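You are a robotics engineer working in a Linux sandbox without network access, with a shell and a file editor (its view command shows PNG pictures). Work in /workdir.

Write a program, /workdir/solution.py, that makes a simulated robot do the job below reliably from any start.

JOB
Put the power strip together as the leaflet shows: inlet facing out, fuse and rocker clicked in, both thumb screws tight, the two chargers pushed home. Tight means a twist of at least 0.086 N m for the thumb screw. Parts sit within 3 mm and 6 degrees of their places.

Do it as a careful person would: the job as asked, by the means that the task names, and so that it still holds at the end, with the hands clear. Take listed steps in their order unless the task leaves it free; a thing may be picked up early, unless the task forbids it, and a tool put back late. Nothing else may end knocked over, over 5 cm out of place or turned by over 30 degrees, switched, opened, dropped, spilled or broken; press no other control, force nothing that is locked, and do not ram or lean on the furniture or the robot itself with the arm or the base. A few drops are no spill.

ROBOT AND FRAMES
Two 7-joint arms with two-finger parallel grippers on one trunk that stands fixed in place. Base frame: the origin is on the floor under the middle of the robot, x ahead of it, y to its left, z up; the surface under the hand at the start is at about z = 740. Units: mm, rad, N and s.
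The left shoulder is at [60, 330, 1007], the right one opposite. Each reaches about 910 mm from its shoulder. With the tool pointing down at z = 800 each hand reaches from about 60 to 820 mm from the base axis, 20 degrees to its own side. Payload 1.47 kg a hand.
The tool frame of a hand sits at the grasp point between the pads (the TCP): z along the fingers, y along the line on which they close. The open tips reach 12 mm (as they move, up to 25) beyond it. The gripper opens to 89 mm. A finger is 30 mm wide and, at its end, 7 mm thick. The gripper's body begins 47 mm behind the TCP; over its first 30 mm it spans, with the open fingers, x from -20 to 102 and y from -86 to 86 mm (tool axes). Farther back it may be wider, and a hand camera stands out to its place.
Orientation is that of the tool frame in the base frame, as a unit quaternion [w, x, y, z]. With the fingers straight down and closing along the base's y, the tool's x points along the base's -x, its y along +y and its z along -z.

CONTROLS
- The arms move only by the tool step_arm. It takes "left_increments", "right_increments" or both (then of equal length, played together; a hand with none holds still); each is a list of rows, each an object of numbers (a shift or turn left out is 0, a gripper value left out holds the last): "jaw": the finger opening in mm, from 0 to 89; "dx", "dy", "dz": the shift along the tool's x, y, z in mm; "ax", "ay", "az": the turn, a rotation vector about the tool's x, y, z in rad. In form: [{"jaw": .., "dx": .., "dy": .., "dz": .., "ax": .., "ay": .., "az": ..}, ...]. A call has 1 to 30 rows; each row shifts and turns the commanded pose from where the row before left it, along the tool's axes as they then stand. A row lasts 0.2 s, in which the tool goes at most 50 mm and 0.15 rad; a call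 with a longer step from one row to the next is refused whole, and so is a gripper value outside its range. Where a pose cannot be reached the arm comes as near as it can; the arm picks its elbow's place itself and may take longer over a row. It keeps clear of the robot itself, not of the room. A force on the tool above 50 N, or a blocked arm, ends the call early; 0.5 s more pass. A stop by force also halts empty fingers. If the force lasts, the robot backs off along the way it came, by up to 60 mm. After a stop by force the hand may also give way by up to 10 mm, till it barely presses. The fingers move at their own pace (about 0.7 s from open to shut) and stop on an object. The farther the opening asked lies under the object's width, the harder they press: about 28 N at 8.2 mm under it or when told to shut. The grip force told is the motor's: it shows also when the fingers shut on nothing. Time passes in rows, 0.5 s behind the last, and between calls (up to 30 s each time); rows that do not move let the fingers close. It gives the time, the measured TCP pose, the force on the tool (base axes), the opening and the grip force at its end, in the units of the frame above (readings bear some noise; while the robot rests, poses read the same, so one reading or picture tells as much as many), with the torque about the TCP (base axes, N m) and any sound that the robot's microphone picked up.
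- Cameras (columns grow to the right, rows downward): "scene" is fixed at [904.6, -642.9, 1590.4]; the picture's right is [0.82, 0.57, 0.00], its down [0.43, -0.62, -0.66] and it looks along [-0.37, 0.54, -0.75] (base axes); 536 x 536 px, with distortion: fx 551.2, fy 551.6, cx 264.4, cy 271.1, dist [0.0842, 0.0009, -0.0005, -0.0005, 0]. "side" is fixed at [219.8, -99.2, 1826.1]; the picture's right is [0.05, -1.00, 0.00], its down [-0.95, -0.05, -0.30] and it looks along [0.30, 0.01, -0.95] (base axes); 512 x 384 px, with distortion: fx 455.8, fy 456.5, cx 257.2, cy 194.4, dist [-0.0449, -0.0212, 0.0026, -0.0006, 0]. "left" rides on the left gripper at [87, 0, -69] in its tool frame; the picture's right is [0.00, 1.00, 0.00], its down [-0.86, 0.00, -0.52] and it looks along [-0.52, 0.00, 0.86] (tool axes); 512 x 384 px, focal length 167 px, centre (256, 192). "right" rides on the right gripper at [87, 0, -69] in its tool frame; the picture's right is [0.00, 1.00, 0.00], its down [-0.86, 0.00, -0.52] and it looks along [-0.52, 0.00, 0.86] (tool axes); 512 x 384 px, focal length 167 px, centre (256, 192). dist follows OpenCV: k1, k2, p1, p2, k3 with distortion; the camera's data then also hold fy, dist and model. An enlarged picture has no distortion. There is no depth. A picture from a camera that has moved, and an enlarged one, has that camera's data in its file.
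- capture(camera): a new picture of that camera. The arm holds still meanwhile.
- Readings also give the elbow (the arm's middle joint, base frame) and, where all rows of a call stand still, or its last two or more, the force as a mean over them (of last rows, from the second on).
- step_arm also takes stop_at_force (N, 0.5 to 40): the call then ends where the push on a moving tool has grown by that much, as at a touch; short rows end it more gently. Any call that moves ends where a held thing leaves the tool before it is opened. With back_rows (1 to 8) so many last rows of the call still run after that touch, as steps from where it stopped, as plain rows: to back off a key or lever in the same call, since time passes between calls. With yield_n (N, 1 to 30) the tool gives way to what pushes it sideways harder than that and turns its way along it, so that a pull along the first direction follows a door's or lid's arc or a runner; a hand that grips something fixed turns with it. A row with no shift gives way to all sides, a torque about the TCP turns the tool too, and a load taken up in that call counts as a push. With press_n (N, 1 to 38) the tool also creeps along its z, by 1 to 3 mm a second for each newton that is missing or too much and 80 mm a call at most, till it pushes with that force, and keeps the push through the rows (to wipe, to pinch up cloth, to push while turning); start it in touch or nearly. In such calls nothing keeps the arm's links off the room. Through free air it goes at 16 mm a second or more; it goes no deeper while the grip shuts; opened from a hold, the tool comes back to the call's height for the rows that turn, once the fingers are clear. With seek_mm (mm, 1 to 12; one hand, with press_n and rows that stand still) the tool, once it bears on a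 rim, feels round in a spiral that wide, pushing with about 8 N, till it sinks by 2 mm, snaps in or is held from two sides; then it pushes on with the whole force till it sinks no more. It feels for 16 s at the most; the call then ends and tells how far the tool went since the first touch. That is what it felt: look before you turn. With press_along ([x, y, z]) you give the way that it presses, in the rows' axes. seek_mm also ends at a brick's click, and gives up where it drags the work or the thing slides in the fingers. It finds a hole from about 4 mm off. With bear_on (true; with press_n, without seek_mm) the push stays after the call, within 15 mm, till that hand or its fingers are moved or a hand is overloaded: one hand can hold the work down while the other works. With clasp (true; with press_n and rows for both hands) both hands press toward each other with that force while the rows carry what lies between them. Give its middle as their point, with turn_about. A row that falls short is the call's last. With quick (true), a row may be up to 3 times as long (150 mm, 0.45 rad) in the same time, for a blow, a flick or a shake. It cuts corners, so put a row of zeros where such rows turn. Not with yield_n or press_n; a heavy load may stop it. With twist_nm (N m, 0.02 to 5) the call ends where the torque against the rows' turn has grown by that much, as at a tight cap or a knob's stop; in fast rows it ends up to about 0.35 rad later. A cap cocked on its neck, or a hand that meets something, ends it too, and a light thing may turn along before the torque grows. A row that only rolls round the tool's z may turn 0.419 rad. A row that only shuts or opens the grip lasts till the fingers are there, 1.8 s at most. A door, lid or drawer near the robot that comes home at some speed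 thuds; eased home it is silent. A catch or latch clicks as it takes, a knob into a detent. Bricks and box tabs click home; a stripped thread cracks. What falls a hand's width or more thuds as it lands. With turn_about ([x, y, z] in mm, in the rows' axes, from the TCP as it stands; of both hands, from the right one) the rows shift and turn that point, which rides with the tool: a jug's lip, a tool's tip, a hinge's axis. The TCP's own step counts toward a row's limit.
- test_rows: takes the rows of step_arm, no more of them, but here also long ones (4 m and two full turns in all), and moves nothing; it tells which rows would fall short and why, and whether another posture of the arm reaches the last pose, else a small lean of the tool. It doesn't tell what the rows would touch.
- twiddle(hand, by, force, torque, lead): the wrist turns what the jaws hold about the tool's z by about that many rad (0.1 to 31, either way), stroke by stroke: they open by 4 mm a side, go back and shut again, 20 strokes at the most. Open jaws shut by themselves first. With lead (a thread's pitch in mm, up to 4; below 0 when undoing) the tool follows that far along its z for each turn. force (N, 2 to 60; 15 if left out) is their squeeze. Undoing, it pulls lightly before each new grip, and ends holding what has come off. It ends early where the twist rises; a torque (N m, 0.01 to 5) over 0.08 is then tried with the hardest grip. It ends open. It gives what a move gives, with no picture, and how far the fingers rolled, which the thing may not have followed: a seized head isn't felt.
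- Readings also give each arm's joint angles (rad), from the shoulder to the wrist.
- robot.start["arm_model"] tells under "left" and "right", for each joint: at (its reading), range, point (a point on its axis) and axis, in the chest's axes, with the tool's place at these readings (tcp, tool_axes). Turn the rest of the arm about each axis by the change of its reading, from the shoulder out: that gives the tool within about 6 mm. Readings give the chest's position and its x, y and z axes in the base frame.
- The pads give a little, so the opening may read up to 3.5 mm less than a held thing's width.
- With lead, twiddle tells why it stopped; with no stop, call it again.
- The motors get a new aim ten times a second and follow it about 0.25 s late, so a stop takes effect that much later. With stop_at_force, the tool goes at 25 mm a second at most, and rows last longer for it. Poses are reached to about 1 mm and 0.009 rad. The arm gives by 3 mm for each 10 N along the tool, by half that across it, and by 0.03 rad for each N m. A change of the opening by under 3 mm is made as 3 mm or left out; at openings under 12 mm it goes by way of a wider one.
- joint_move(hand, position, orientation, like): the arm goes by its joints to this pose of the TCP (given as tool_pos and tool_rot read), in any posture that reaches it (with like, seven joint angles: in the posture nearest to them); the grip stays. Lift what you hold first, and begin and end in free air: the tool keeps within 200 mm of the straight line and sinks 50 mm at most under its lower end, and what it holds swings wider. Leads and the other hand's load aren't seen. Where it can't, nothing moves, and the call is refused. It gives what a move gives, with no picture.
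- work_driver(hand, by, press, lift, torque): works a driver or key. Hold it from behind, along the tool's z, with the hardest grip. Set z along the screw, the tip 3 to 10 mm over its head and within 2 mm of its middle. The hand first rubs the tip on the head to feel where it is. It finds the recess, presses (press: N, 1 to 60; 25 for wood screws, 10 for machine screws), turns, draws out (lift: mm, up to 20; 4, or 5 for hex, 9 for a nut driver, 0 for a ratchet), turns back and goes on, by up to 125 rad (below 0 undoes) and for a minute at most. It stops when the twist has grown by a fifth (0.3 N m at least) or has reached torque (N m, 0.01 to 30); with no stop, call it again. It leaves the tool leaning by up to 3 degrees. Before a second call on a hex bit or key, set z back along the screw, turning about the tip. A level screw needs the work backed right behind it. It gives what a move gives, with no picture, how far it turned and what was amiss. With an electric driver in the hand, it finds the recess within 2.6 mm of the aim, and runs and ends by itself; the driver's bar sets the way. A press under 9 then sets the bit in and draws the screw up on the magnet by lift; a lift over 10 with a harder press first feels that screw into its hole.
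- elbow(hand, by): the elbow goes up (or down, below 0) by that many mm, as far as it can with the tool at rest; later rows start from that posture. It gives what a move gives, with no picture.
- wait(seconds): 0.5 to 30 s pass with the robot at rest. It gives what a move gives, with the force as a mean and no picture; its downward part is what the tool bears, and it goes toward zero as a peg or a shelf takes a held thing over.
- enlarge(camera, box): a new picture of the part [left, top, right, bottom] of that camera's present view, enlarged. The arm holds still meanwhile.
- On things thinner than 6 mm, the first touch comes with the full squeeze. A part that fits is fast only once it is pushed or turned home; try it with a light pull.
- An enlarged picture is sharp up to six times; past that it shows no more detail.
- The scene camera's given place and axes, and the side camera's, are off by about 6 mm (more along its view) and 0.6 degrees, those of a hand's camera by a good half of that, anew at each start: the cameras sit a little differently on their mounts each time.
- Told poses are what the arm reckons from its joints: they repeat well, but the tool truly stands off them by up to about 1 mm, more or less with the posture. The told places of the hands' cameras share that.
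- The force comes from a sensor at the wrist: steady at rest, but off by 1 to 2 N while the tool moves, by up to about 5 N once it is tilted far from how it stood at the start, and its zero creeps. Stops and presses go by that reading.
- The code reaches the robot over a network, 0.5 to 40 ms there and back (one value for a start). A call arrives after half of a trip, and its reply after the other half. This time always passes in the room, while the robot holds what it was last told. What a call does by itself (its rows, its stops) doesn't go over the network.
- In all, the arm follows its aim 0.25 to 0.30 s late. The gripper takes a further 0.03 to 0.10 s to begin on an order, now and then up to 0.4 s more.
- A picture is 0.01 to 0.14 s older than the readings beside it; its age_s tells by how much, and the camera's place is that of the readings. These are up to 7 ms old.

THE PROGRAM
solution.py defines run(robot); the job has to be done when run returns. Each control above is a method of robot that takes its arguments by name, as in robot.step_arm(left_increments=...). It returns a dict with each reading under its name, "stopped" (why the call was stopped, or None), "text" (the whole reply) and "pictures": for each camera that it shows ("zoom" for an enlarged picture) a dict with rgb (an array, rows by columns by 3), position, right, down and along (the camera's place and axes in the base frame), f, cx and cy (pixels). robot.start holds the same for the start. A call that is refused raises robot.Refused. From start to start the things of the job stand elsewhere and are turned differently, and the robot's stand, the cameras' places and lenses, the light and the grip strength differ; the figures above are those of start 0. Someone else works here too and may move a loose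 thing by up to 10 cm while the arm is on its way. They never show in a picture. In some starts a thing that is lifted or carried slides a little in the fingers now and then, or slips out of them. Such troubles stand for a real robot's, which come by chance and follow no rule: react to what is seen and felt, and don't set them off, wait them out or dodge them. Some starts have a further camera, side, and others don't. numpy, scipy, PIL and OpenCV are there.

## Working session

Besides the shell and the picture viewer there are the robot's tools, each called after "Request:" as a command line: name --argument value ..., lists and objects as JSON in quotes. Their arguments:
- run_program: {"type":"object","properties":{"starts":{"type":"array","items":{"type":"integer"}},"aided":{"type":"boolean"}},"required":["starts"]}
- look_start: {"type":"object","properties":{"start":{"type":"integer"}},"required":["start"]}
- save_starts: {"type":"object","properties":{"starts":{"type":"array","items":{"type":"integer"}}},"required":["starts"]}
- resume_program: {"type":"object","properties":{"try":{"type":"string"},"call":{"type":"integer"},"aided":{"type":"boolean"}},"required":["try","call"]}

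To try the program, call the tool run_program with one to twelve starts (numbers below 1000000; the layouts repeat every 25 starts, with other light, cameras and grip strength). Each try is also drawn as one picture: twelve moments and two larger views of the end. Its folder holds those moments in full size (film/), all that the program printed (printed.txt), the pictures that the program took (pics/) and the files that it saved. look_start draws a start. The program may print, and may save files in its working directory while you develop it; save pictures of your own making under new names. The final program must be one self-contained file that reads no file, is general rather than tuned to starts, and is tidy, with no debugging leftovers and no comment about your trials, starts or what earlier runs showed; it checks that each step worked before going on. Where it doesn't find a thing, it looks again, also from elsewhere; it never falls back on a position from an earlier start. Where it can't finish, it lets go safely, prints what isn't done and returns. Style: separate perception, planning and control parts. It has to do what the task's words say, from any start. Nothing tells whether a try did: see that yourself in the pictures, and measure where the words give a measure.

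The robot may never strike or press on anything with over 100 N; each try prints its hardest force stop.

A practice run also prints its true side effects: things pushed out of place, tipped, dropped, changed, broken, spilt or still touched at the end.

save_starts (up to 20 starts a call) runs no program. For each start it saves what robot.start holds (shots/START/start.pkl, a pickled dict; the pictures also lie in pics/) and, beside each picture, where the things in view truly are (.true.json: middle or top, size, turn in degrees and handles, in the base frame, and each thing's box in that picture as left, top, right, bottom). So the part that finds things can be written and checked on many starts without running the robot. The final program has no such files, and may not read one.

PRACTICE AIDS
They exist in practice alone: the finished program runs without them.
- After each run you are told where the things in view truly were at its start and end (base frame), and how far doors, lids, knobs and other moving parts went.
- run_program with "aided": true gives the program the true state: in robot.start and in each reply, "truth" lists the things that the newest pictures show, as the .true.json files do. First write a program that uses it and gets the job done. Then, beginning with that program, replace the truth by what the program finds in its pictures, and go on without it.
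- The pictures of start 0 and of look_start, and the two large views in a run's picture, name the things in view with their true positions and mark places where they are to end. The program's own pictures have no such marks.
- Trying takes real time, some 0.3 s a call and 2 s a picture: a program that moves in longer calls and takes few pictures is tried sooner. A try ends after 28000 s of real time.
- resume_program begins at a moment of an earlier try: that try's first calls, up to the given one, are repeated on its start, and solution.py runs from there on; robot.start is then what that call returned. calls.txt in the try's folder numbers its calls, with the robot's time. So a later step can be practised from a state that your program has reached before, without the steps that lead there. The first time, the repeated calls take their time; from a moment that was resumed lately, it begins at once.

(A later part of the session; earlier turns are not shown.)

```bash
between('70_arm.py','class Arm:','    def swing(','''class Arm:
    """An arm's readings and its plain moves."""

    def __init__(self, robot, hand):
        self.robot, self.hand = robot, hand
        self.camera = Camera(robot, self)
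        self._read(robot.start)
        self.aim = self.pose
        self.gripped_width = 0.0
        self.heard_click = False

    def _read(self, reply):
        rotation = Rotation.from_quat(np.roll(reply[f"{self.hand}_tool_rot"], -1)).as_matrix()
        self.pose = frame(rotation, reply[f"{self.hand}_tool_pos"])
        self.joints = np.array(reply[f"{self.hand}_joint angles"])
        self.force = np.array(reply[f"{self.hand}_contact_force"])
        self.opening = max(reply[f"{self.hand}_grip_width"], 0)

    def _call(self, control, **arguments):
        try:
            reply = control(**arguments)
        except self.robot.Refused as refusal:
            raise Refusal(f"a move was refused: {refusal}") from None
        self._read(reply)
        self.heard_click |= bool(re.search(r"heard:.*(snap|click)", reply["text"]))
        if reply["stopped"] or "out of reach" in reply["text"]:
            self.aim = self.pose
        if self.opening < max(self.gripped_width - 5, 0.5 * self.gripped_width):
            self.gripped_width = 0.0
            raise Trouble("the part slipped from the fingers")
        return reply

    def follow(self, poses, jaw=None, **options):
        """Moves through the poses, a row for each. Tells whether it was stopped, which only options allow for."""
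        for first in range(0, len(poses), 30):
            rows, start = [], self.aim
            for pose in poses[first:first + 30]:
                step, self.aim = offset(inverse(self.aim) @ pose, np.eye(4)), pose
                rows.append(dict(zip(("dx", "dy", "dz", "ax", "ay", "az"), step.tolist())))
            if jaw is not None:
                rows[0]["jaw"] = float(min(jaw, WIDEST))
            reply = self._call(self.robot.step_arm, **{f"{self.hand}_increments": rows}, **options)
            if reply["stopped"] and options:
                return True
            if reply["stopped"] or ("out of reach" in reply["text"] and length((pose - self.pose)[:3, 3]) > 2):
                raise Trouble(f"a move fell short: {reply['stopped'] or 'out of reach'}")
        return False

    def move(self, goal, stride=BRISK):
        self.follow(poses_between(self.aim, goal, stride))

    def feel(self, goal, stride=GENTLE, force=3.5):
        """Moves toward a pose till it touches something. Tells whether it did."""
        return self.follow(poses_between(self.aim, goal, stride), stop_at_force=force)

    def move_warily(self, goal):
        if self.feel(goal, WARY, 5):
            raise Trouble("the hand met something on its way down")

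    def press(self, force, **options):
        """Pushes straight down, and gives way to the sideways force that the last push left."""
        self.follow([shifted(self.aim, np.clip(0.15 * self.force, -2, 2) * (X + Y))] * (1 if options else 3),
                    press_n=force, press_along=(-self.aim[2, :3]).tolist(), **options)
        self.aim = self.pose

    def seek(self):
        """Feels round for the hole whose rim the held part bears on."""
        self.follow([self.aim] * 2, press_n=8, seek_mm=3, press_along=(-self.aim[2, :3]).tolist())
        self.aim = self.pose

    def set_jaw(self, opening):
        self.gripped_width = 0.0
        if abs(opening - self.opening) > 1:
            self.follow([self.aim] * int(2 + abs(opening - self.opening) / 25), jaw=opening)

''')
sub('70_arm.py','''    def press(self, force, **options):
        """Pushes straight down, and gives way to the sideways force that the last push left."""
        self.follow([shifted(self.aim, np.clip(0.15 * self.force, -2, 2) * (X + Y))] * (1 if options else 3),
                    press_n=force, press_along=(-self.aim[2, :3]).tolist(), **options)
''','''    def press(self, force):
        """Pushes straight down, and gives way to the sideways force that the last push left."""
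        relieved = shifted(self.aim, np.clip(0.2 * self.force, -2, 2) * (X + Y))
        self.follow([relieved] * 3, press_n=force, press_along=(-self.aim[2, :3]).tolist())
''')
sub('70_arm.py','rows, start = [], self.aim','rows = []')
sub('70_arm.py','''        self.aim = self.pose if reply["stopped"] else tools[-1]
        if reply["stopped"]:
            raise Trouble(f"the arm was stopped on its way: {reply['stopped']}")
''','''        if reply["stopped"]:
            raise Trouble(f"the arm was stopped on its way: {reply['stopped']}")
        self.aim = tools[-1]
''')
between('70_arm.py','    def twiddle',None,'''    def twiddle(self, angle, lead, torque):
        """Turns what is between the fingers. Tells whether the twist rose to the torque."""
        reply = self._call(self.robot.twiddle, hand=self.hand, by=angle, force=15, torque=torque, lead=lead)
        self.aim = self.pose
        return "torque asked" in (reply["stopped"] or "")
''')
sub('00_head.py','import itertools\n','import itertools\nimport re\n')
E
cat > src/80_work.py <<'E'
class Body:
    """Gets about and looks about, with one hand at a time while the other waits aside."""

    def __init__(self, robot):
        self.scene = Scene()
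        self.arms = {hand: Arm(robot, hand) for hand in HANDS}
        self.arm = self.arms["right"]
        self.held = None
        self.intent = None          # the pose of the tool that is being worked toward

    def room(self):
        return Room(self.scene, [self.held and self.held.thing])

    def load(self):
        """Points of the hand and of what it holds, in the tool's axes."""
        hand = hand_outline(self.arm.opening, self.arm.opening)
        if not self.held:
            return hand
        points = self.held.thing.kind.shape.points
        return np.vstack([hand, carry(self.held.pose, points[some_of(len(points), 200)])])

    def travel(self, tool, like=None):
        """Goes to a pose in free air: by a low way or, where the robot won't take that, by a higher one."""
        room = self.room()
        for extra in (0, 0, 50, 110):
            joints = room.posture(self.arm.hand, shifted(tool, extra * Z), like)[0]
            way = joints is not None and room.way(self.arm.hand, self.arm.joints, joints, self.load())
            if way:
                with suppress(Refusal):
                    for station in way:
                        self.arm.swing(station)
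                    if extra:
                        self.arm.move(tool)
                    return
            self.withdraw(40)
        raise Trouble("no free way was found for the arm")

    def hover_over(self, tool, like):
        self.intent = tool
        self.travel(shifted(tool, max(self.room().rise_needed(tool, self.load()), 30 if self.held else 50) * Z), like)

    def withdraw(self, least=0):
        """Goes straight up, slowly at first, till the hand and its load are clear, or as far as the arm reaches."""
        start, rise = self.arm.aim, min(max(self.room().rise_needed(self.arm.pose, self.load()), least), 150)
        heights = np.r_[np.arange(WARY, min(rise, 16), WARY), np.arange(30, rise, 15), rise]
        poses = [shifted(start, height * Z) for height in heights]
        self.arm.follow([pose for pose in poses if pose is poses[0] or len(postures(self.arm.hand, pose)[0])])

    def leave(self):
        self.withdraw(45)
        self.arm.set_jaw(WIDEST)

    def park(self):
        side = np.sign(SHOULDERS[self.arm.hand][1])
        self.travel(frame(turn(side * 20 * DEG * Z) @ FINGERS_DOWN, (290, side * 470, 1020)))

    def use(self, hand):
        if hand != self.arm.hand:
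            self.park()
            self.arm = self.arms[hand]

    def prepare(self):
        """Learns the colours, the table and the cameras' places on the hands."""
        for arm in self.arms.values():
            arm.camera.learn_colours(arm.camera.picture((256, 192), 1))
            self.scene.learn_table(arm.camera.picture((256, 192), 1))
            for opening in (WIDEST, 60, 36, 16):
                arm.set_jaw(opening)
                arm.camera.study_fingers()
            arm.set_jaw(WIDEST)
        self.use("left")

    def look_at(self, point, distance, yaw=0):
        """Brings a camera over a point, the busy hand's if that can do it. Tells whether it got there."""
        for hand in sorted(HANDS, key=lambda hand: length(point - SHOULDERS[hand]) + 60 * (hand != self.arm.hand)):
            tool = viewpoint(self.room(), hand, point, distance, yaw)
            if tool is not None:
                with suppress(Trouble):
                    self.use(hand)
                    self.travel(tool)
                    return True
        return False

    def outlooks(self, aheads, asides):
        """Points spread over the table, from its left to its right."""
        origin = np.array([self.scene.table_low[0], (self.scene.table_low[1] + self.scene.table_high[1]) / 2, TABLE])
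        return [origin + (ahead, aside, 0) for k, aside in enumerate(asides) for ahead in aheads[::(-1) ** k]]

    def survey(self):
        for point in self.outlooks((130, 340), (350, 0, -350)):
            if self.look_at(point, 370):
                self.scene.scan(self.arm.camera)

    def find(self, kind):
        """Looks for a missing thing: where it was lost, then all over the table, then closer and from other sides."""
        near = self.scene.last_places.get(kind, self.arm.pose[:3, 3]) * (X + Y) + TABLE * Z
        far, close = (sorted(self.outlooks(*grid), key=lambda point: length(point - near))
                      for grid in (((130, 340), (350, 0, -350)), ((90, 240, 390), (480, 240, 0, -240, -480))))
        views = [(near, 330, 0), (near, 260, 90), (near, 260, -90), *((point, 370, 0) for point in far),
                 *((point, 260, 70 * (-1) ** k) for k, point in enumerate(close))]
        for point, distance, yaw in views:
            if kind in self.scene.missing() and self.look_at(point, distance, yaw * DEG):
                self.scene.scan(self.arm.camera)
        if kind in self.scene.missing():
            raise Trouble(f"the {kind.name} wasn't found")


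class Handler(Body):
    """Picks parts up, puts them down and sets them into their seats."""

    def locate(self, seat, margin=60):
        return locate_seat(self.scene, self.arm.camera, seat, self.held, margin)

    def check_held(self, *other_poses):
        if not measure_held(self.arm.camera, self.held, *other_poses):
            raise Trouble(f"the {self.held.thing.kind.name} isn't made out between the fingers")

    def approach(self, things, goal):
        """Plans a carry and comes to hover over its thing, till what is seen from there bears the plan out."""
        for _ in range(4):
            thing, transfer = plan_fetch(self.scene, things, goal)
            if not transfer:
                self.scene.forget(min(things, key=lambda thing: thing.score))
                raise Trouble(f"no grip on the {things[0].kind.name} was found")
            grip, twin = transfer.grip, inverse(thing.pose) @ transfer.source.part
            tool = transfer.source.part @ grip.tool
            gap = Room(self.scene, [thing]).gap(tool, grip.width, grip.opening())
            self.use(transfer.hand)
            self.hover_over(tool, transfer.source.joints)
            if not self.look_again(thing):
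                self.look_at(thing.position, 240, heading(tool[:3, 0]) + 90 * DEG)
                self.look_again(thing)
                self.use(transfer.hand)
                self.hover_over(tool, transfer.source.joints)
            transfer.source.part = thing.pose @ twin
            change, tool = offset(transfer.source.part @ grip.tool, tool), transfer.source.part @ grip.tool
            if (length(change[3:]) < 8 * DEG
                    and Room(self.scene, [thing]).gap(tool, grip.width, grip.opening()) > min(0.7 * gap, 2)):
                return thing, transfer
        raise Trouble("what is seen doesn't bear any plan out")

    def look_again(self, thing):
        """Measures a thing and its neighbours anew. Tells whether the thing is in view."""
        for other in self.scene.things:
            if other.loose and other is not thing and other.distance_to(thing.position) < 60:
                self.scene.follow(self.arm.camera, other, forget=False)
        seen = self.scene.follow(self.arm.camera, thing)
        if thing not in self.scene.things:
            self.intent = None
            raise Trouble(f"the {thing.kind.name} isn't where it was")
        return seen

    def pick(self, thing, transfer):
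        arm, grip, room = self.arm, transfer.grip, Room(self.scene, [thing])
        tool = transfer.source.part @ grip.tool
        askew = length(offset(transfer.source.part, nearest_twin(thing.kind, thing.pose, transfer.source.part))[3:])
        opening = next((grip.opening(play) for play in (14 + 30 * askew, 11, 8)
                        if room.gap(tool, grip.width, grip.opening(play)) > 2.5), grip.opening())
        tips = carry(tool, hand_outline(grip.width, opening))
        height = (tips[:, 2] - self.scene.ground(tips)).min()
        arm.set_jaw(opening)
        arm.move(frame(tool[:3, :3], (*tool[:2, 3], arm.aim[2, 3])))
        arm.move_warily(shifted(tool, max(3 - height, 0) * Z))
        if height < 3:
            touched = arm.feel(shifted(tool, -(height + 4) * Z), GENTLE / 2, 3)
            rise = max(height - 0.8, 0) + fingertip(grip.width) - fingertip(opening)
            arm.move(shifted(arm.aim, rise * Z) if touched else tool)
        arm.set_jaw(0)
        if not within(arm.opening - grip.width, max(-4.5, -0.6 * grip.width), 3 + 30 * askew):
            width = arm.opening
            arm.set_jaw(opening)
            raise Trouble(f"the fingers shut to {width:.1f} mm, not on the {thing.kind.name}")
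        as_it_lay = inverse(tool) @ nearest_twin(thing.kind, thing.pose, transfer.source.part)
        self.held, arm.gripped_width = Held(thing, inverse(grip.tool)), min(arm.opening, grip.width)
        self.withdraw(30)
        self.check_held(*poses_between(self.held.pose, as_it_lay, WARY) * (askew > 0.01))

    def carry_over(self, transfer, goal):
        """Brings the held part over where it is to go, and chooses that anew whenever it has slid in the fingers."""
        reached = None
        for _ in range(4):
            transfer = revise_transfer(self.scene, self.held, transfer, goal)
            if not transfer:
                break
            if transfer is reached:
                return transfer
            self.hover_over(transfer.target.part @ inverse(self.held.pose), transfer.target.joints)
            self.check_held()
            reached = transfer
        raise Trouble(f"the {self.held.thing.kind.name} can't be set down as it sits in the fingers")

    def let_go(self, play):
        thing, thing.pose, self.held = self.held.thing, self.arm.pose @ self.held.pose, None
        self.arm.set_jaw(max(self.arm.opening + play, 12))
        self.leave()

    def height_over(self, part):
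        return (self.arm.pose @ self.held.pose - part)[2, 3]

    def lower(self, part):
        """Lowers the held part till it bears on something, or is a little under a pose."""
        self.arm.feel(shifted(self.arm.aim, -(self.height_over(part) + 3.5) * Z))

    def put_down(self, part):
        thing = self.held.thing
        self.arm.move_warily(shifted(part, 7 * Z) @ inverse(self.held.pose))
        self.lower(part)
        self.let_go(10)
        thing.pose = resting(thing.kind, nearest_rest(thing.kind, part[:3, :3]), thing.position, TABLE)

    def insert(self, seat, twin):
        """Sets the held part into its seat, feeling for that if it lands on the rim."""
        for _ in range(3):
            for _ in range(2):
                part = shifted(self.locate(seat), seat.standoff * Z) @ twin
                entry = max(5 - self.room().headroom(carry(part, seat.kind.shape.points)), 7)
                self.arm.move_warily(shifted(part, entry * Z) @ inverse(self.held.pose))
                before = self.held.pose
                self.check_held()
                if length(carry(self.held.pose - before, seat.kind.shape.corners)).max() < 1:
                    break
            self.lower(part)
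            if self.height_over(part) > RIM:
                self.arm.seek()
            if self.height_over(part) < RIM:
                return self.let_go(LEAST_PLAY)
            self.withdraw(15)
            self.check_held()
        raise Trouble(f"the {seat.kind.name} doesn't go into its seat")

    def bring(self, things, seat=None):
        """Takes one of the things to a seat, by way of the table as often as need be, or else out of the way."""
        for _ in range(6):
            goal = seat and shifted(expected_pose(self.scene, seat), seat.standoff * Z)
            thing, transfer = self.approach(things, goal)
            self.pick(thing, transfer)
            transfer = self.carry_over(transfer, goal)
            if transfer.final:
                self.insert(seat, inverse(goal) @ transfer.target.part)
                return thing
            self.put_down(transfer.target.part)
            if thing in things and not seat:
                return thing
            things = [thing] if thing in things else things
        raise Trouble(f"the {things[0].kind.name} doesn't come to lie as planned")

    def free_hand(self):
        """After trouble: goes clear, and lays what the fingers may still hold on a bare piece of the table."""
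        arm, held = self.arm, self.held
        arm.gripped_width, arm.aim = 0.0, arm.aim
        if held:
            held.thing.pose = arm.pose @ held.pose
            self.scene.forget(held.thing)
            with suppress(Trouble):
                self.withdraw(30)
                if arm.opening > 1.5:
                    self.lay_aside()
            self.held = None
        with suppress(Trouble):
            if held and arm.opening > 1.5:
                arm.set_jaw(arm.opening + 12)
            self.leave()

    def lay_aside(self):
        """Feels its way down to the table, on the nearest bare spot that the hand can get to as it is turned."""
        arm, room, load = self.arm, self.room(), self.load()
        part = carry(arm.aim @ self.held.pose, self.held.thing.kind.shape.corners)
        for spot in bare_spots(room, part)[:12]:
            tool = shifted(arm.aim, np.r_[spot - part.mean(0)[:2], TABLE - carry(arm.aim, load)[:, 2].min()])
            if room.posture(arm.hand, tool)[0] is not None:
                self.hover_over(shifted(tool, 20 * Z), arm.joints)
                break
        arm.feel(shifted(arm.aim, (TABLE - arm.aim[2, 3]) * Z), 2 * GENTLE)
        self.scene.last_places[self.held.thing.kind] = arm.pose[:3, 3]
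E
cat > src/90_job.py <<'E'
PUSHES = (8, 14, 19, 24, 29, 34, 38, 38)
SCREW_PITCH, SCREW_TORQUE = 0.7, 0.12
FUSE_PLAY = 0.3
MOST_TROUBLES = 10


class Assembler(Handler):
    """Fills the seats in their order, and checks each before it goes on."""

    def inspect(self, thing, seat, good):
        """Measures how a part lies in its seat, from other sides too before it is taken not to be good."""
        misfit = inspect_seat(self.scene, self.arm.camera, thing, seat)
        for yaw in (0, 90 * DEG):
            if not (misfit and good(misfit)) and self.look_at(thing.position, 230, yaw):
                misfit = inspect_seat(self.scene, self.arm.camera, thing, seat)
        if misfit and good(misfit):
            return misfit
        if not (misfit and misfit.entered(seat)):
            self.scene.forget(thing)
        raise Trouble(f"the {seat.kind.name} doesn't sit as it should")

    def reach_over(self, thing, seat, height, opening, most_lean, **options):
        """Hovers over a seat. Gives the tool's pose, in the seat's axes, that has the fingertips so high over it."""
        home = expected_pose(self.scene, seat)
        plan = plan_touch(Room(self.scene, [thing]), self.arm.hand, shifted(home, height * Z), opening, most_lean,
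                          **options)
        if not plan:
            raise Trouble(f"no hand reaches the {seat.kind.name} from above")
        hand, tool, joints = plan
        self.use(hand)
        self.hover_over(tool, joints)
        return inverse(home) @ tool

    def centre(self, thing, seat):
        """The fuse has little play between its end stops: pinches its ends till it lies midway between them."""
        error, bias = self.inspect(thing, seat, lambda misfit: misfit.entered(seat)).across, 0.0
        for _ in range(4):
            if abs(error) < FUSE_PLAY and not (thing.pressings and not bias):
                break
            on_seat, arm = self.reach_over(thing, seat, 2.8, 32, 0, yaws=2), self.arm
            arm.set_jaw(39)
            arm.feel(self.locate(seat, 18) @ on_seat, 2 * GENTLE)
            for dither in (0.3, 0, 0.5, 0.2, 0.7, 0.1, 0.6, 0.4):
                home = self.locate(seat, 18)
                across = np.cross(Z, home[:3, 0])
                tool = shifted(home @ on_seat, bias * across)
                missing = (tool - arm.camera.last_tool)[:3, 3] @ across
                if abs(missing) < 0.6 * FUSE_PLAY:
                    break
                arm.move(shifted(tool, 0.5 * missing * across + dither * Z))
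            arm.set_jaw(30)
            arm.set_jaw(38)
            self.leave()
            error = self.inspect(thing, seat, lambda misfit: misfit.entered(seat)).across
            bias -= 0.6 * error

    def press_home(self, thing, seat):
        """Pushes on a part with shut fingers, harder and harder, till it clicks."""
        top = (seat.kind.shape.points @ seat.pose[2, :3]).max()
        on_seat, arm = self.reach_over(thing, seat, top, 0, 30 * DEG), self.arm
        tool = self.locate(seat) @ on_seat
        arm.set_jaw(0)
        arm.move_warily(shifted(tool, (seat.standoff + 7) * Z))
        arm.feel(shifted(tool, -5 * Z))
        for force in PUSHES:
            if not arm.heard_click:
                arm.press(force)
        thing.pressings += 1
        self.leave()

    def tighten(self, thing, seat):
        """Turns a screw down by its head till it is tight. One that binds before it is down is backed off first."""
        on_seat, arm, tight = self.reach_over(thing, seat, 3, 18, 0), self.arm, False
        for _ in range(8):
            misfit = inspect_seat(self.scene, arm.camera, thing, seat)
            if tight and not (misfit and misfit.high > 2):
                return self.leave()
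            if tight:
                arm.twiddle(-7, -SCREW_PITCH, 2 * SCREW_TORQUE)
            elif misfit and misfit.entered(seat):
                arm.set_jaw(min(arm.opening, 34))
                arm.move_warily(shifted(expected_pose(self.scene, seat) @ on_seat, max(misfit.high, 0) * Z))
            else:
                break
            tight = arm.twiddle(16, SCREW_PITCH, SCREW_TORQUE)
        raise Trouble("the thumb screw doesn't come tight")

    def clicked(self):
        return any(arm.heard_click for arm in self.arms.values())

    def supply(self, seat):
        """Gives the part that has entered a seat, after bringing one there if none has."""
        if seat.kind in self.scene.missing() and (seat.kind in self.scene.last_places or not self.scene.spare(seat.kind)):
            self.find(seat.kind)
        things, home = self.scene.spare(seat.kind), expected_pose(self.scene, seat)
        for thing in things:
            misfit = misfit_of(thing, home)
            if misfit.home() or (seat.finish and misfit.entered(seat) and thing.pressings < 3):
                return thing
        strays = [thing for thing in self.scene.things if thing.loose and self.scene.on_strip(thing)]
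        for stray in strays:
            if stray not in things:
                self.bring([stray])
        for arm in self.arms.values():
            arm.heard_click = False
        thing = self.bring([thing for thing in things if thing in strays] or things, seat)
        thing.pressings = 0
        return thing

    def fill(self, seat):
        thing = self.supply(seat)
        if seat.finish:
            self.inspect(thing, seat, lambda misfit: misfit.entered(seat))
        if seat.finish == "screw":
            self.tighten(thing, seat)
        elif seat.finish and not self.clicked():
            if seat.finish == "clip":
                self.centre(thing, seat)
            self.press_home(thing, seat)
            if not self.clicked() and thing.pressings < 3:
                raise Trouble(f"the {seat.kind.name} didn't click")
        self.inspect(thing, seat, Misfit.home)
        thing.seat = seat

    def open_seats(self):
        return [seat for seat in SEATS if all(thing.seat is not seat for thing in self.scene.things)]

    def assemble(self):
        self.prepare()
        self.survey()
        self.find(BASE)
        troubles = dict.fromkeys(SEATS, 0)
        while seats := self.open_seats():
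            try:
                self.intent = None
                self.fill(seats[0])
            except Trouble as trouble:
                print(f"{seats[0].kind.name}: {trouble}")
                if self.intent is not None:
                    self.scene.setbacks.append(self.intent)
                self.free_hand()
                troubles[seats[0]] += 1
                if troubles[seats[0]] == MOST_TROUBLES:
                    raise


def run(robot):
    assembler = Assembler(robot)
    try:
        assembler.assemble()
    except Trouble as trouble:
        print(f"Giving up: {trouble}")
    finally:
        assembler.free_hand()
        with suppress(Trouble):
            assembler.park()
        left = ", ".join(seat.kind.name for seat in assembler.open_seats())
        print(f"Not done: {left}" if left else "The power strip is assembled.")
E
python3 - <<'E'
exec(open('/workdir/dev/ed.py').read())
sub('40_scene.py','''    def missing(self):''','''    def spare(self, kind):
        return [thing for thing in self.of_kind(kind) if thing.loose]

    def on_strip(self, thing):
        local = carry(inverse(self.of_kind(BASE)[0].pose), thing.points)
        return (np.abs(local) < COVER.shape.high - 2)[:, :2].all(1).any()

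    def missing(self):''')
sub('70_arm.py','''# mm a row
''','''# mm a row
RIM = 1.8                           # a part that bears so much too high is on the rim of its seat
''')
sub('60_plan.py','''def table_stops(''','''def bare_spots(room, outline, drawbacks=None):
    """Places on the table for the middle of an outline, the best first: with room around it, and close to it."""
    places, middle = room.places[::4, ::4][room.elbow_room[::4, ::4] > 25], outline.mean(0)[:2]
    space = np.minimum(room.elbow_room[room.cells(places[:, None] + outline[:, :2] - middle)].min(1), 55)
    costs = drawbacks(places) if drawbacks else 0.1 * length(places - middle)
    costs = costs + sum(30 * (length(places - tool[:2, 3]) < 50) for tool in room.scene.setbacks)
    return places[np.argsort(costs - space + 1e3 * (space < 15))]


def table_stops(''')
between('60_plan.py','''    places = room.places[::4, ::4][room.elbow_room[::4, ::4] > 25]
    reaches''','def plan_transfer','''    def reaches(places):
        return np.array([length(places - SHOULDERS[hand][:2]) for hand in HANDS])

    wishes = (lambda places: 0.1 * np.abs(reaches(places).min(0) - 480) + 0.03 * length(places - near[:2]),
              lambda places: 0.15 * np.maximum(reaches(places).max(0), 560))
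    stops = []
    for up, yaw in itertools.product(kind.rests + kind.self_righting, np.arange(12) * 30 * DEG):
        if abs(up[2]) < 1 or yaw < 1.99 * np.pi / kind.symmetry:
            rotation = turn(yaw * Z) @ turn(aligning(up, Z))
            outline = kind.shape.points[some_of(len(kind.shape.points), 80)] @ rotation.T
            for place in {tuple(bare_spots(room, outline, wish)[0] - outline.mean(0)[:2]) for wish in wishes}:
                stops.append(Placement(room, kind, resting(kind, rotation, place, TABLE), grips))
    return stops


''')
# dev hook
sub('dev/hook.py',"if who == 'locate': _note(who,","if who == 'locate_seat': _note('locate',")
sub('dev/hook.py',"who.replace('measure_', '')","who.replace('measure_', '').replace('_seat', '')")
sub('dev/hook.py',"t.pose, t.score, t.seated) for t in w.scene.things], scene={k: v for k, v in vars(w.scene).items() if k != 'things'}","t.pose, t.score, t.seat and SEATS.index(t.seat)) for t in w.scene.things], scene={k: v for k, v in vars(w.scene).items() if k not in ('things', 'last_places')}")
sub('dev/hook.py',"[Thing(KINDS[n], p, s, d) for n, p, s, d in st['things']]","[Thing(KINDS[n], p, s, None if d is None else SEATS[d]) for n, p, s, d in st['things']]")
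sub('dev/off.py',"Thing(KINDS[n],p,s,d)","Thing(KINDS[n],p,s,None if d is None else SEATS[d])")
s=open('/workdir/dev/hook.py').read().replace('Worker.do','Assembler.fill').replace('Worker','Assembler').replace("save_state(s, i); log('STEP', i, seat.kind.name)","k = _N[i] = _N.get(i, -1) + 1; save_state(s, f'{i}' + 'abcdefghijklmnopqrstuvwxyz'[k % 26] * (k > 0)); log('STEP', i, seat.kind.name)").replace("if i == 0:","if i == 0 and not k:")
s=s.replace("_print(*a, **k) if k.get('file') else _print('>>', *a, file=_LOG, flush=True)","_print(*a, **k) if k.get('file') else _print('>>', *a, file=_LOG, flush=True)")
s=s.replace("_run = run\n","""_ho = Handler.height_over
def _ho2(s, part):
    h = _ho(s, part)
    if sys._getframe(1).f_code.co_name == 'insert' and _N.get('h') != h: log('  high', round(h, 2))
    _N['h'] = h; return h
Handler.height_over = _ho2
_is = inspect_seat
def inspect_seat(*a):
    m = _is(*a); log('  misfit', m and np.array([m.along, m.across, m.high, m.angle / DEG])); return m
_id = Scene.identify
def _id2(s, cam, pic, kind, blob):
    e = _id(s, cam, pic, kind, blob); log(f'  ident#{_N["call"]} {kind.name} e{e.edges:.2f} c{e.colour:.2f} seen{e.seen:.2f} s{e.score:.2f}', e.pose[:3, 3].round(), e.pose[2, :3]); return e
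Scene.identify = _id2
_fg = Scene.forget
def _fg2(s, t): log('  FORGET', t.kind.name, t.position.round(), sys._getframe(2).f_code.co_name); _fg(s, t)
Scene.forget = _fg2
_run = run
""")
open('/workdir/dev/hook.py','w').write(s)
sub('dev/t_plan.py','t.seated=True','t.seat=seat')
E
cat > exp/res.py <<'E'
Assembler.prepare=lambda s: load_state(s,STATE)
Assembler.survey=lambda s: None
E
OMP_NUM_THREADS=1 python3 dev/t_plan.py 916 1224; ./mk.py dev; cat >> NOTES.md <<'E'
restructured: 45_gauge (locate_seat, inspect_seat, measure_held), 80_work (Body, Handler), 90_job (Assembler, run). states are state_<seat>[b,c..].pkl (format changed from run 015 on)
E
```

```text
916 47s eart:l0>66,9.1+l30>0,2.3(4s) rail:l15>15,2.5(4s) fuse:r0>0,4.7(19s) cove:r0>0,1.1 thum:l15>75,4.8(4s) thum:r60>30,8.0
1224 45s fuse:l0>0,4.6(37s) cove:r0>0,1.1 thum:l15>75,4.9 thum:r15>75,5.4 gree:l10>10,5.5+l55>45,2.6
```

Request:
run_program --starts '[1303,1307,1316,1300]'

```text
start 1303: the program ran to its end; ended at 134 s after 156 calls; force stops 0; side effects: none; picture: runs/015_start1303/film.png
truly, at the start (base frame, mm): copper earth bar middle [272.0, 53.0, 749.0], turned 86.0 degrees; brass contact rail middle [448.0, 229.0, 758.0], turned -92.0 degrees; brass contact rail middle [554.0, 137.0, 750.0], turned -115.0 degrees; mains inlet middle [311.0, -246.0, 752.0], turned -17.0 degrees; switch block middle [331.0, 50.0, 759.0], turned 26.0 degrees; socket cup middle [510.0, -372.0, 758.0], turned -47.0 degrees; socket cup middle [461.0, -297.0, 758.0], turned -99.0 degrees; socket cup middle [299.0, -386.0, 758.0], turned 50.0 degrees; socket cup middle [623.0, -357.0, 758.0], turned 38.0 degrees; strip cover middle [548.0, -140.0, 756.0], turned -85.0 degrees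; cartridge fuse middle [350.0, -171.0, 743.0], turned -69.0 degrees; red rocker middle [283.0, -127.0, 748.0], turned 44.0 degrees; thumb screw middle [393.0, 360.0, 749.0], turned -56.0 degrees; thumb screw middle [277.0, 246.0, 749.0], turned -17.0 degrees; green charger middle [300.0, 349.0, 758.0], turned -134.0 degrees; yellow charger middle [675.0, 314.0, 758.0], turned 89.0 degrees
truly, at the end (base frame, mm): copper earth bar middle [280.0, 60.0, 749.0], turned 86.0 degrees; brass contact rail middle [448.0, 229.0, 758.0], turned -92.0 degrees; brass contact rail middle [554.0, 137.0, 750.0], turned -115.0 degrees; mains inlet middle [311.0, -246.0, 752.0], turned -17.0 degrees; switch block middle [334.0, -3.0, 759.0], turned 26.0 degrees; socket cup middle [510.0, -372.0, 758.0], turned -47.0 degrees; socket cup middle [461.0, -297.0, 758.0], turned -99.0 degrees; socket cup middle [299.0, -386.0, 758.0], turned 50.0 degrees; socket cup middle [623.0, -357.0, 758.0], turned 38.0 degrees; strip cover middle [548.0, -140.0, 756.0], turned -85.0 degrees; cartridge fuse middle [350.0, -171.0, 743.0], turned -69.0 degrees; red rocker middle [283.0, -127.0, 748.0], turned 44.0 degrees; thumb screw middle [393.0, 360.0, 749.0], turned -56.0 degrees; thumb screw middle [277.0, 246.0, 749.0], turned -17.0 degrees; green charger middle [300.0, 349.0, 758.0], turned -134.0 degrees; yellow charger middle [675.0, 314.0, 758.0], turned 89.0 degrees
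~~~^^^^^^^^^^^^^^^^^
  File "solution.py", line 1752, in pick
    self.check_held(*poses_between(self.held.pose, as_it_lay, WARY) * (askew > 0.01))
                     ~~~~~~~~~~~~~~~~~~~~~~~~~~~~~~~~~~~~~~~~~~~~~~~^~~~~~~~~~~~~~~~
TypeError: can't multiply sequence by non-int of type 'numpy.bool'

start 1307: the program ran to its end; ended at 145 s after 175 calls; force stops 0; side effects: none; picture: runs/015_start1307/film.png
truly, at the start (base frame, mm): copper earth bar middle [722.0, 455.0, 757.0], turned 117.0 degrees; brass contact rail middle [861.0, 234.0, 750.0], turned 94.0 degrees; brass contact rail middle [763.0, 255.0, 758.0], turned -89.0 degrees; mains inlet middle [619.0, 119.0, 752.0], turned 63.0 degrees; switch block middle [527.0, 144.0, 759.0], turned -53.0 degrees; socket cup middle [766.0, -198.0, 758.0], turned -92.0 degrees; socket cup middle [601.0, -91.0, 758.0], turned -177.0 degrees; socket cup middle [608.0, -161.0, 758.0], turned 88.0 degrees; socket cup middle [800.0, -346.0, 758.0], turned 2.0 degrees; strip cover middle [838.0, -48.0, 756.0], turned -88.0 degrees; cartridge fuse middle [548.0, 88.0, 743.0], turned -68.0 degrees; red rocker middle [548.0, -251.0, 748.0], turned 179.0 degrees; thumb screw middle [699.0, 329.0, 757.0], turned -104.0 degrees; thumb screw middle [549.0, 463.0, 749.0], turned -108.0 degrees; green charger middle [533.0, 350.0, 758.0], turned -112.0 degrees; yellow charger middle [573.0, 218.0, 758.0], turned -34.0 degrees
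truly, at the end (base frame, mm): copper earth bar middle [800.0, 480.0, 749.0], turned 117.0 degrees; brass contact rail middle [861.0, 234.0, 750.0], turned 94.0 degrees; brass contact rail middle [763.0, 255.0, 758.0], turned -89.0 degrees; mains inlet middle [619.0, 119.0, 752.0], turned 63.0 degrees; switch block middle [527.0, 144.0, 759.0], turned -53.0 degrees; socket cup middle [766.0, -198.0, 758.0], turned -92.0 degrees; socket cup middle [601.0, -91.0, 758.0], turned -177.0 degrees; socket cup middle [608.0, -161.0, 758.0], turned 88.0 degrees; socket cup middle [800.0, -346.0, 758.0], turned 2.0 degrees; strip cover middle [838.0, -48.0, 756.0], turned -88.0 degrees; cartridge fuse middle [548.0, 88.0, 743.0], turned -68.0 degrees; red rocker middle [548.0, -251.0, 748.0], turned 179.0 degrees; thumb screw middle [699.0, 329.0, 757.0], turned -104.0 degrees; thumb screw middle [549.0, 463.0, 749.0], turned -108.0 degrees; green charger middle [533.0, 350.0, 758.0], turned -112.0 degrees; yellow charger middle [573.0, 218.0, 758.0], turned -34.0 degrees
~~~^^^^^^^^^^^^^^^^^
  File "solution.py", line 1752, in pick
    self.check_held(*poses_between(self.held.pose, as_it_lay, WARY) * (askew > 0.01))
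                     ~~~~~~~~~~~~~~~~~~~~~~~~~~~~~~~~~~~~~~~~~~~~~~~^~~~~~~~~~~~~~~~
TypeError: can't multiply sequence by non-int of type 'numpy.bool'

start 1316: the program ran to its end; ended at 143 s after 174 calls; force stops 0; side effects: none; picture: runs/015_start1316/film.png
truly, at the start (base frame, mm): copper earth bar middle [701.0, 327.0, 743.0], turned 90.0 degrees; brass contact rail middle [619.0, 290.0, 758.0], turned -90.0 degrees; brass contact rail middle [615.0, 156.0, 750.0], turned -180.0 degrees; mains inlet middle [454.0, -207.0, 752.0], turned -143.0 degrees; switch block middle [435.0, 54.0, 759.0], turned -53.0 degrees; socket cup middle [554.0, -244.0, 758.0], turned 129.0 degrees; socket cup middle [615.0, -329.0, 758.0], turned -91.0 degrees; socket cup middle [504.0, -339.0, 758.0], turned 21.0 degrees; socket cup middle [493.0, -140.0, 758.0], turned 46.0 degrees; strip cover middle [700.0, -107.0, 756.0], turned -87.0 degrees; cartridge fuse middle [428.0, 10.0, 743.0], turned -110.0 degrees; red rocker middle [517.0, 101.0, 748.0], turned -65.0 degrees; thumb screw middle [767.0, 92.0, 749.0], turned -40.0 degrees; thumb screw middle [565.0, 272.0, 757.0], turned -11.0 degrees; green charger middle [548.0, 452.0, 758.0], turned -93.0 degrees; yellow charger middle [446.0, 388.0, 758.0], turned 148.0 degrees
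truly, at the end (base frame, mm): copper earth bar middle [761.0, 320.0, 743.0], turned 90.0 degrees; brass contact rail middle [619.0, 290.0, 758.0], turned -90.0 degrees; brass contact rail middle [615.0, 156.0, 750.0], turned -180.0 degrees; mains inlet middle [454.0, -207.0, 752.0], turned -143.0 degrees; switch block middle [435.0, 54.0, 759.0], turned -53.0 degrees; socket cup middle [554.0, -244.0, 758.0], turned 129.0 degrees; socket cup middle [615.0, -329.0, 758.0], turned -91.0 degrees; socket cup middle [504.0, -339.0, 758.0], turned 21.0 degrees; socket cup middle [493.0, -140.0, 758.0], turned 46.0 degrees; strip cover middle [700.0, -107.0, 756.0], turned -87.0 degrees; cartridge fuse middle [428.0, 10.0, 743.0], turned -110.0 degrees; red rocker middle [517.0, 101.0, 748.0], turned -65.0 degrees; thumb screw middle [767.0, 92.0, 749.0], turned -40.0 degrees; thumb screw middle [565.0, 272.0, 757.0], turned -11.0 degrees; green charger middle [548.0, 452.0, 758.0], turned -93.0 degrees; yellow charger middle [446.0, 388.0, 758.0], turned 148.0 degrees
~~~^^^^^^^^^^^^^^^^^
  File "solution.py", line 1752, in pick
    self.check_held(*poses_between(self.held.pose, as_it_lay, WARY) * (askew > 0.01))
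                     ~~~~~~~~~~~~~~~~~~~~~~~~~~~~~~~~~~~~~~~~~~~~~~~^~~~~~~~~~~~~~~~
TypeError: can't multiply sequence by non-int of type 'numpy.bool'

start 1300: the program ran to its end; ended at 106 s after 123 calls; force stops 0; side effects: none; picture: runs/015_start1300/film.png
truly, at the start (base frame, mm): copper earth bar middle [568.0, 260.0, 757.0], turned -77.0 degrees; brass contact rail middle [642.0, 316.0, 758.0], turned 81.0 degrees; brass contact rail middle [711.0, 143.0, 750.0], turned 90.0 degrees; mains inlet middle [462.0, -21.0, 752.0], turned -15.0 degrees; switch block middle [437.0, 102.0, 759.0], turned -133.0 degrees; socket cup middle [448.0, -328.0, 758.0], turned -173.0 degrees; socket cup middle [453.0, -236.0, 758.0], turned -161.0 degrees; socket cup middle [459.0, -522.0, 758.0], turned -75.0 degrees; socket cup middle [604.0, -400.0, 758.0], turned -47.0 degrees; strip cover middle [697.0, -137.0, 756.0], turned -86.0 degrees; cartridge fuse middle [426.0, -68.0, 743.0], turned -92.0 degrees; red rocker middle [482.0, -145.0, 748.0], turned -1.0 degrees; thumb screw middle [748.0, 146.0, 749.0], turned -166.0 degrees; thumb screw middle [431.0, -156.0, 749.0], turned 62.0 degrees; green charger middle [821.0, 206.0, 758.0], turned -108.0 degrees; yellow charger middle [467.0, 40.0, 758.0], turned -10.0 degrees
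truly, at the end (base frame, mm): copper earth bar middle [721.0, 379.0, 749.0], turned -77.0 degrees; brass contact rail middle [642.0, 316.0, 758.0], turned 81.0 degrees; brass contact rail middle [711.0, 143.0, 750.0], turned 90.0 degrees; mains inlet middle [462.0, -21.0, 752.0], turned -15.0 degrees; switch block middle [437.0, 102.0, 759.0], turned -133.0 degrees; socket cup middle [448.0, -328.0, 758.0], turned -173.0 degrees; socket cup middle [453.0, -236.0, 758.0], turned -161.0 degrees; socket cup middle [459.0, -522.0, 758.0], turned -75.0 degrees; socket cup middle [604.0, -400.0, 758.0], turned -47.0 degrees; strip cover middle [697.0, -137.0, 756.0], turned -86.0 degrees; cartridge fuse middle [426.0, -68.0, 743.0], turned -92.0 degrees; red rocker middle [482.0, -145.0, 748.0], turned -1.0 degrees; thumb screw middle [748.0, 146.0, 749.0], turned -166.0 degrees; thumb screw middle [431.0, -156.0, 749.0], turned 62.0 degrees; green charger middle [821.0, 206.0, 758.0], turned -108.0 degrees; yellow charger middle [467.0, 40.0, 758.0], turned -10.0 degrees
~~~^^^^^^^^^^^^^^^^^
  File "solution.py", line 1752, in pick
    self.check_held(*poses_between(self.held.pose, as_it_lay, WARY) * (askew > 0.01))
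                     ~~~~~~~~~~~~~~~~~~~~~~~~~~~~~~~~~~~~~~~~~~~~~~~^~~~~~~~~~~~~~~~
TypeError: can't multiply sequence by non-int of type 'numpy.bool'
```

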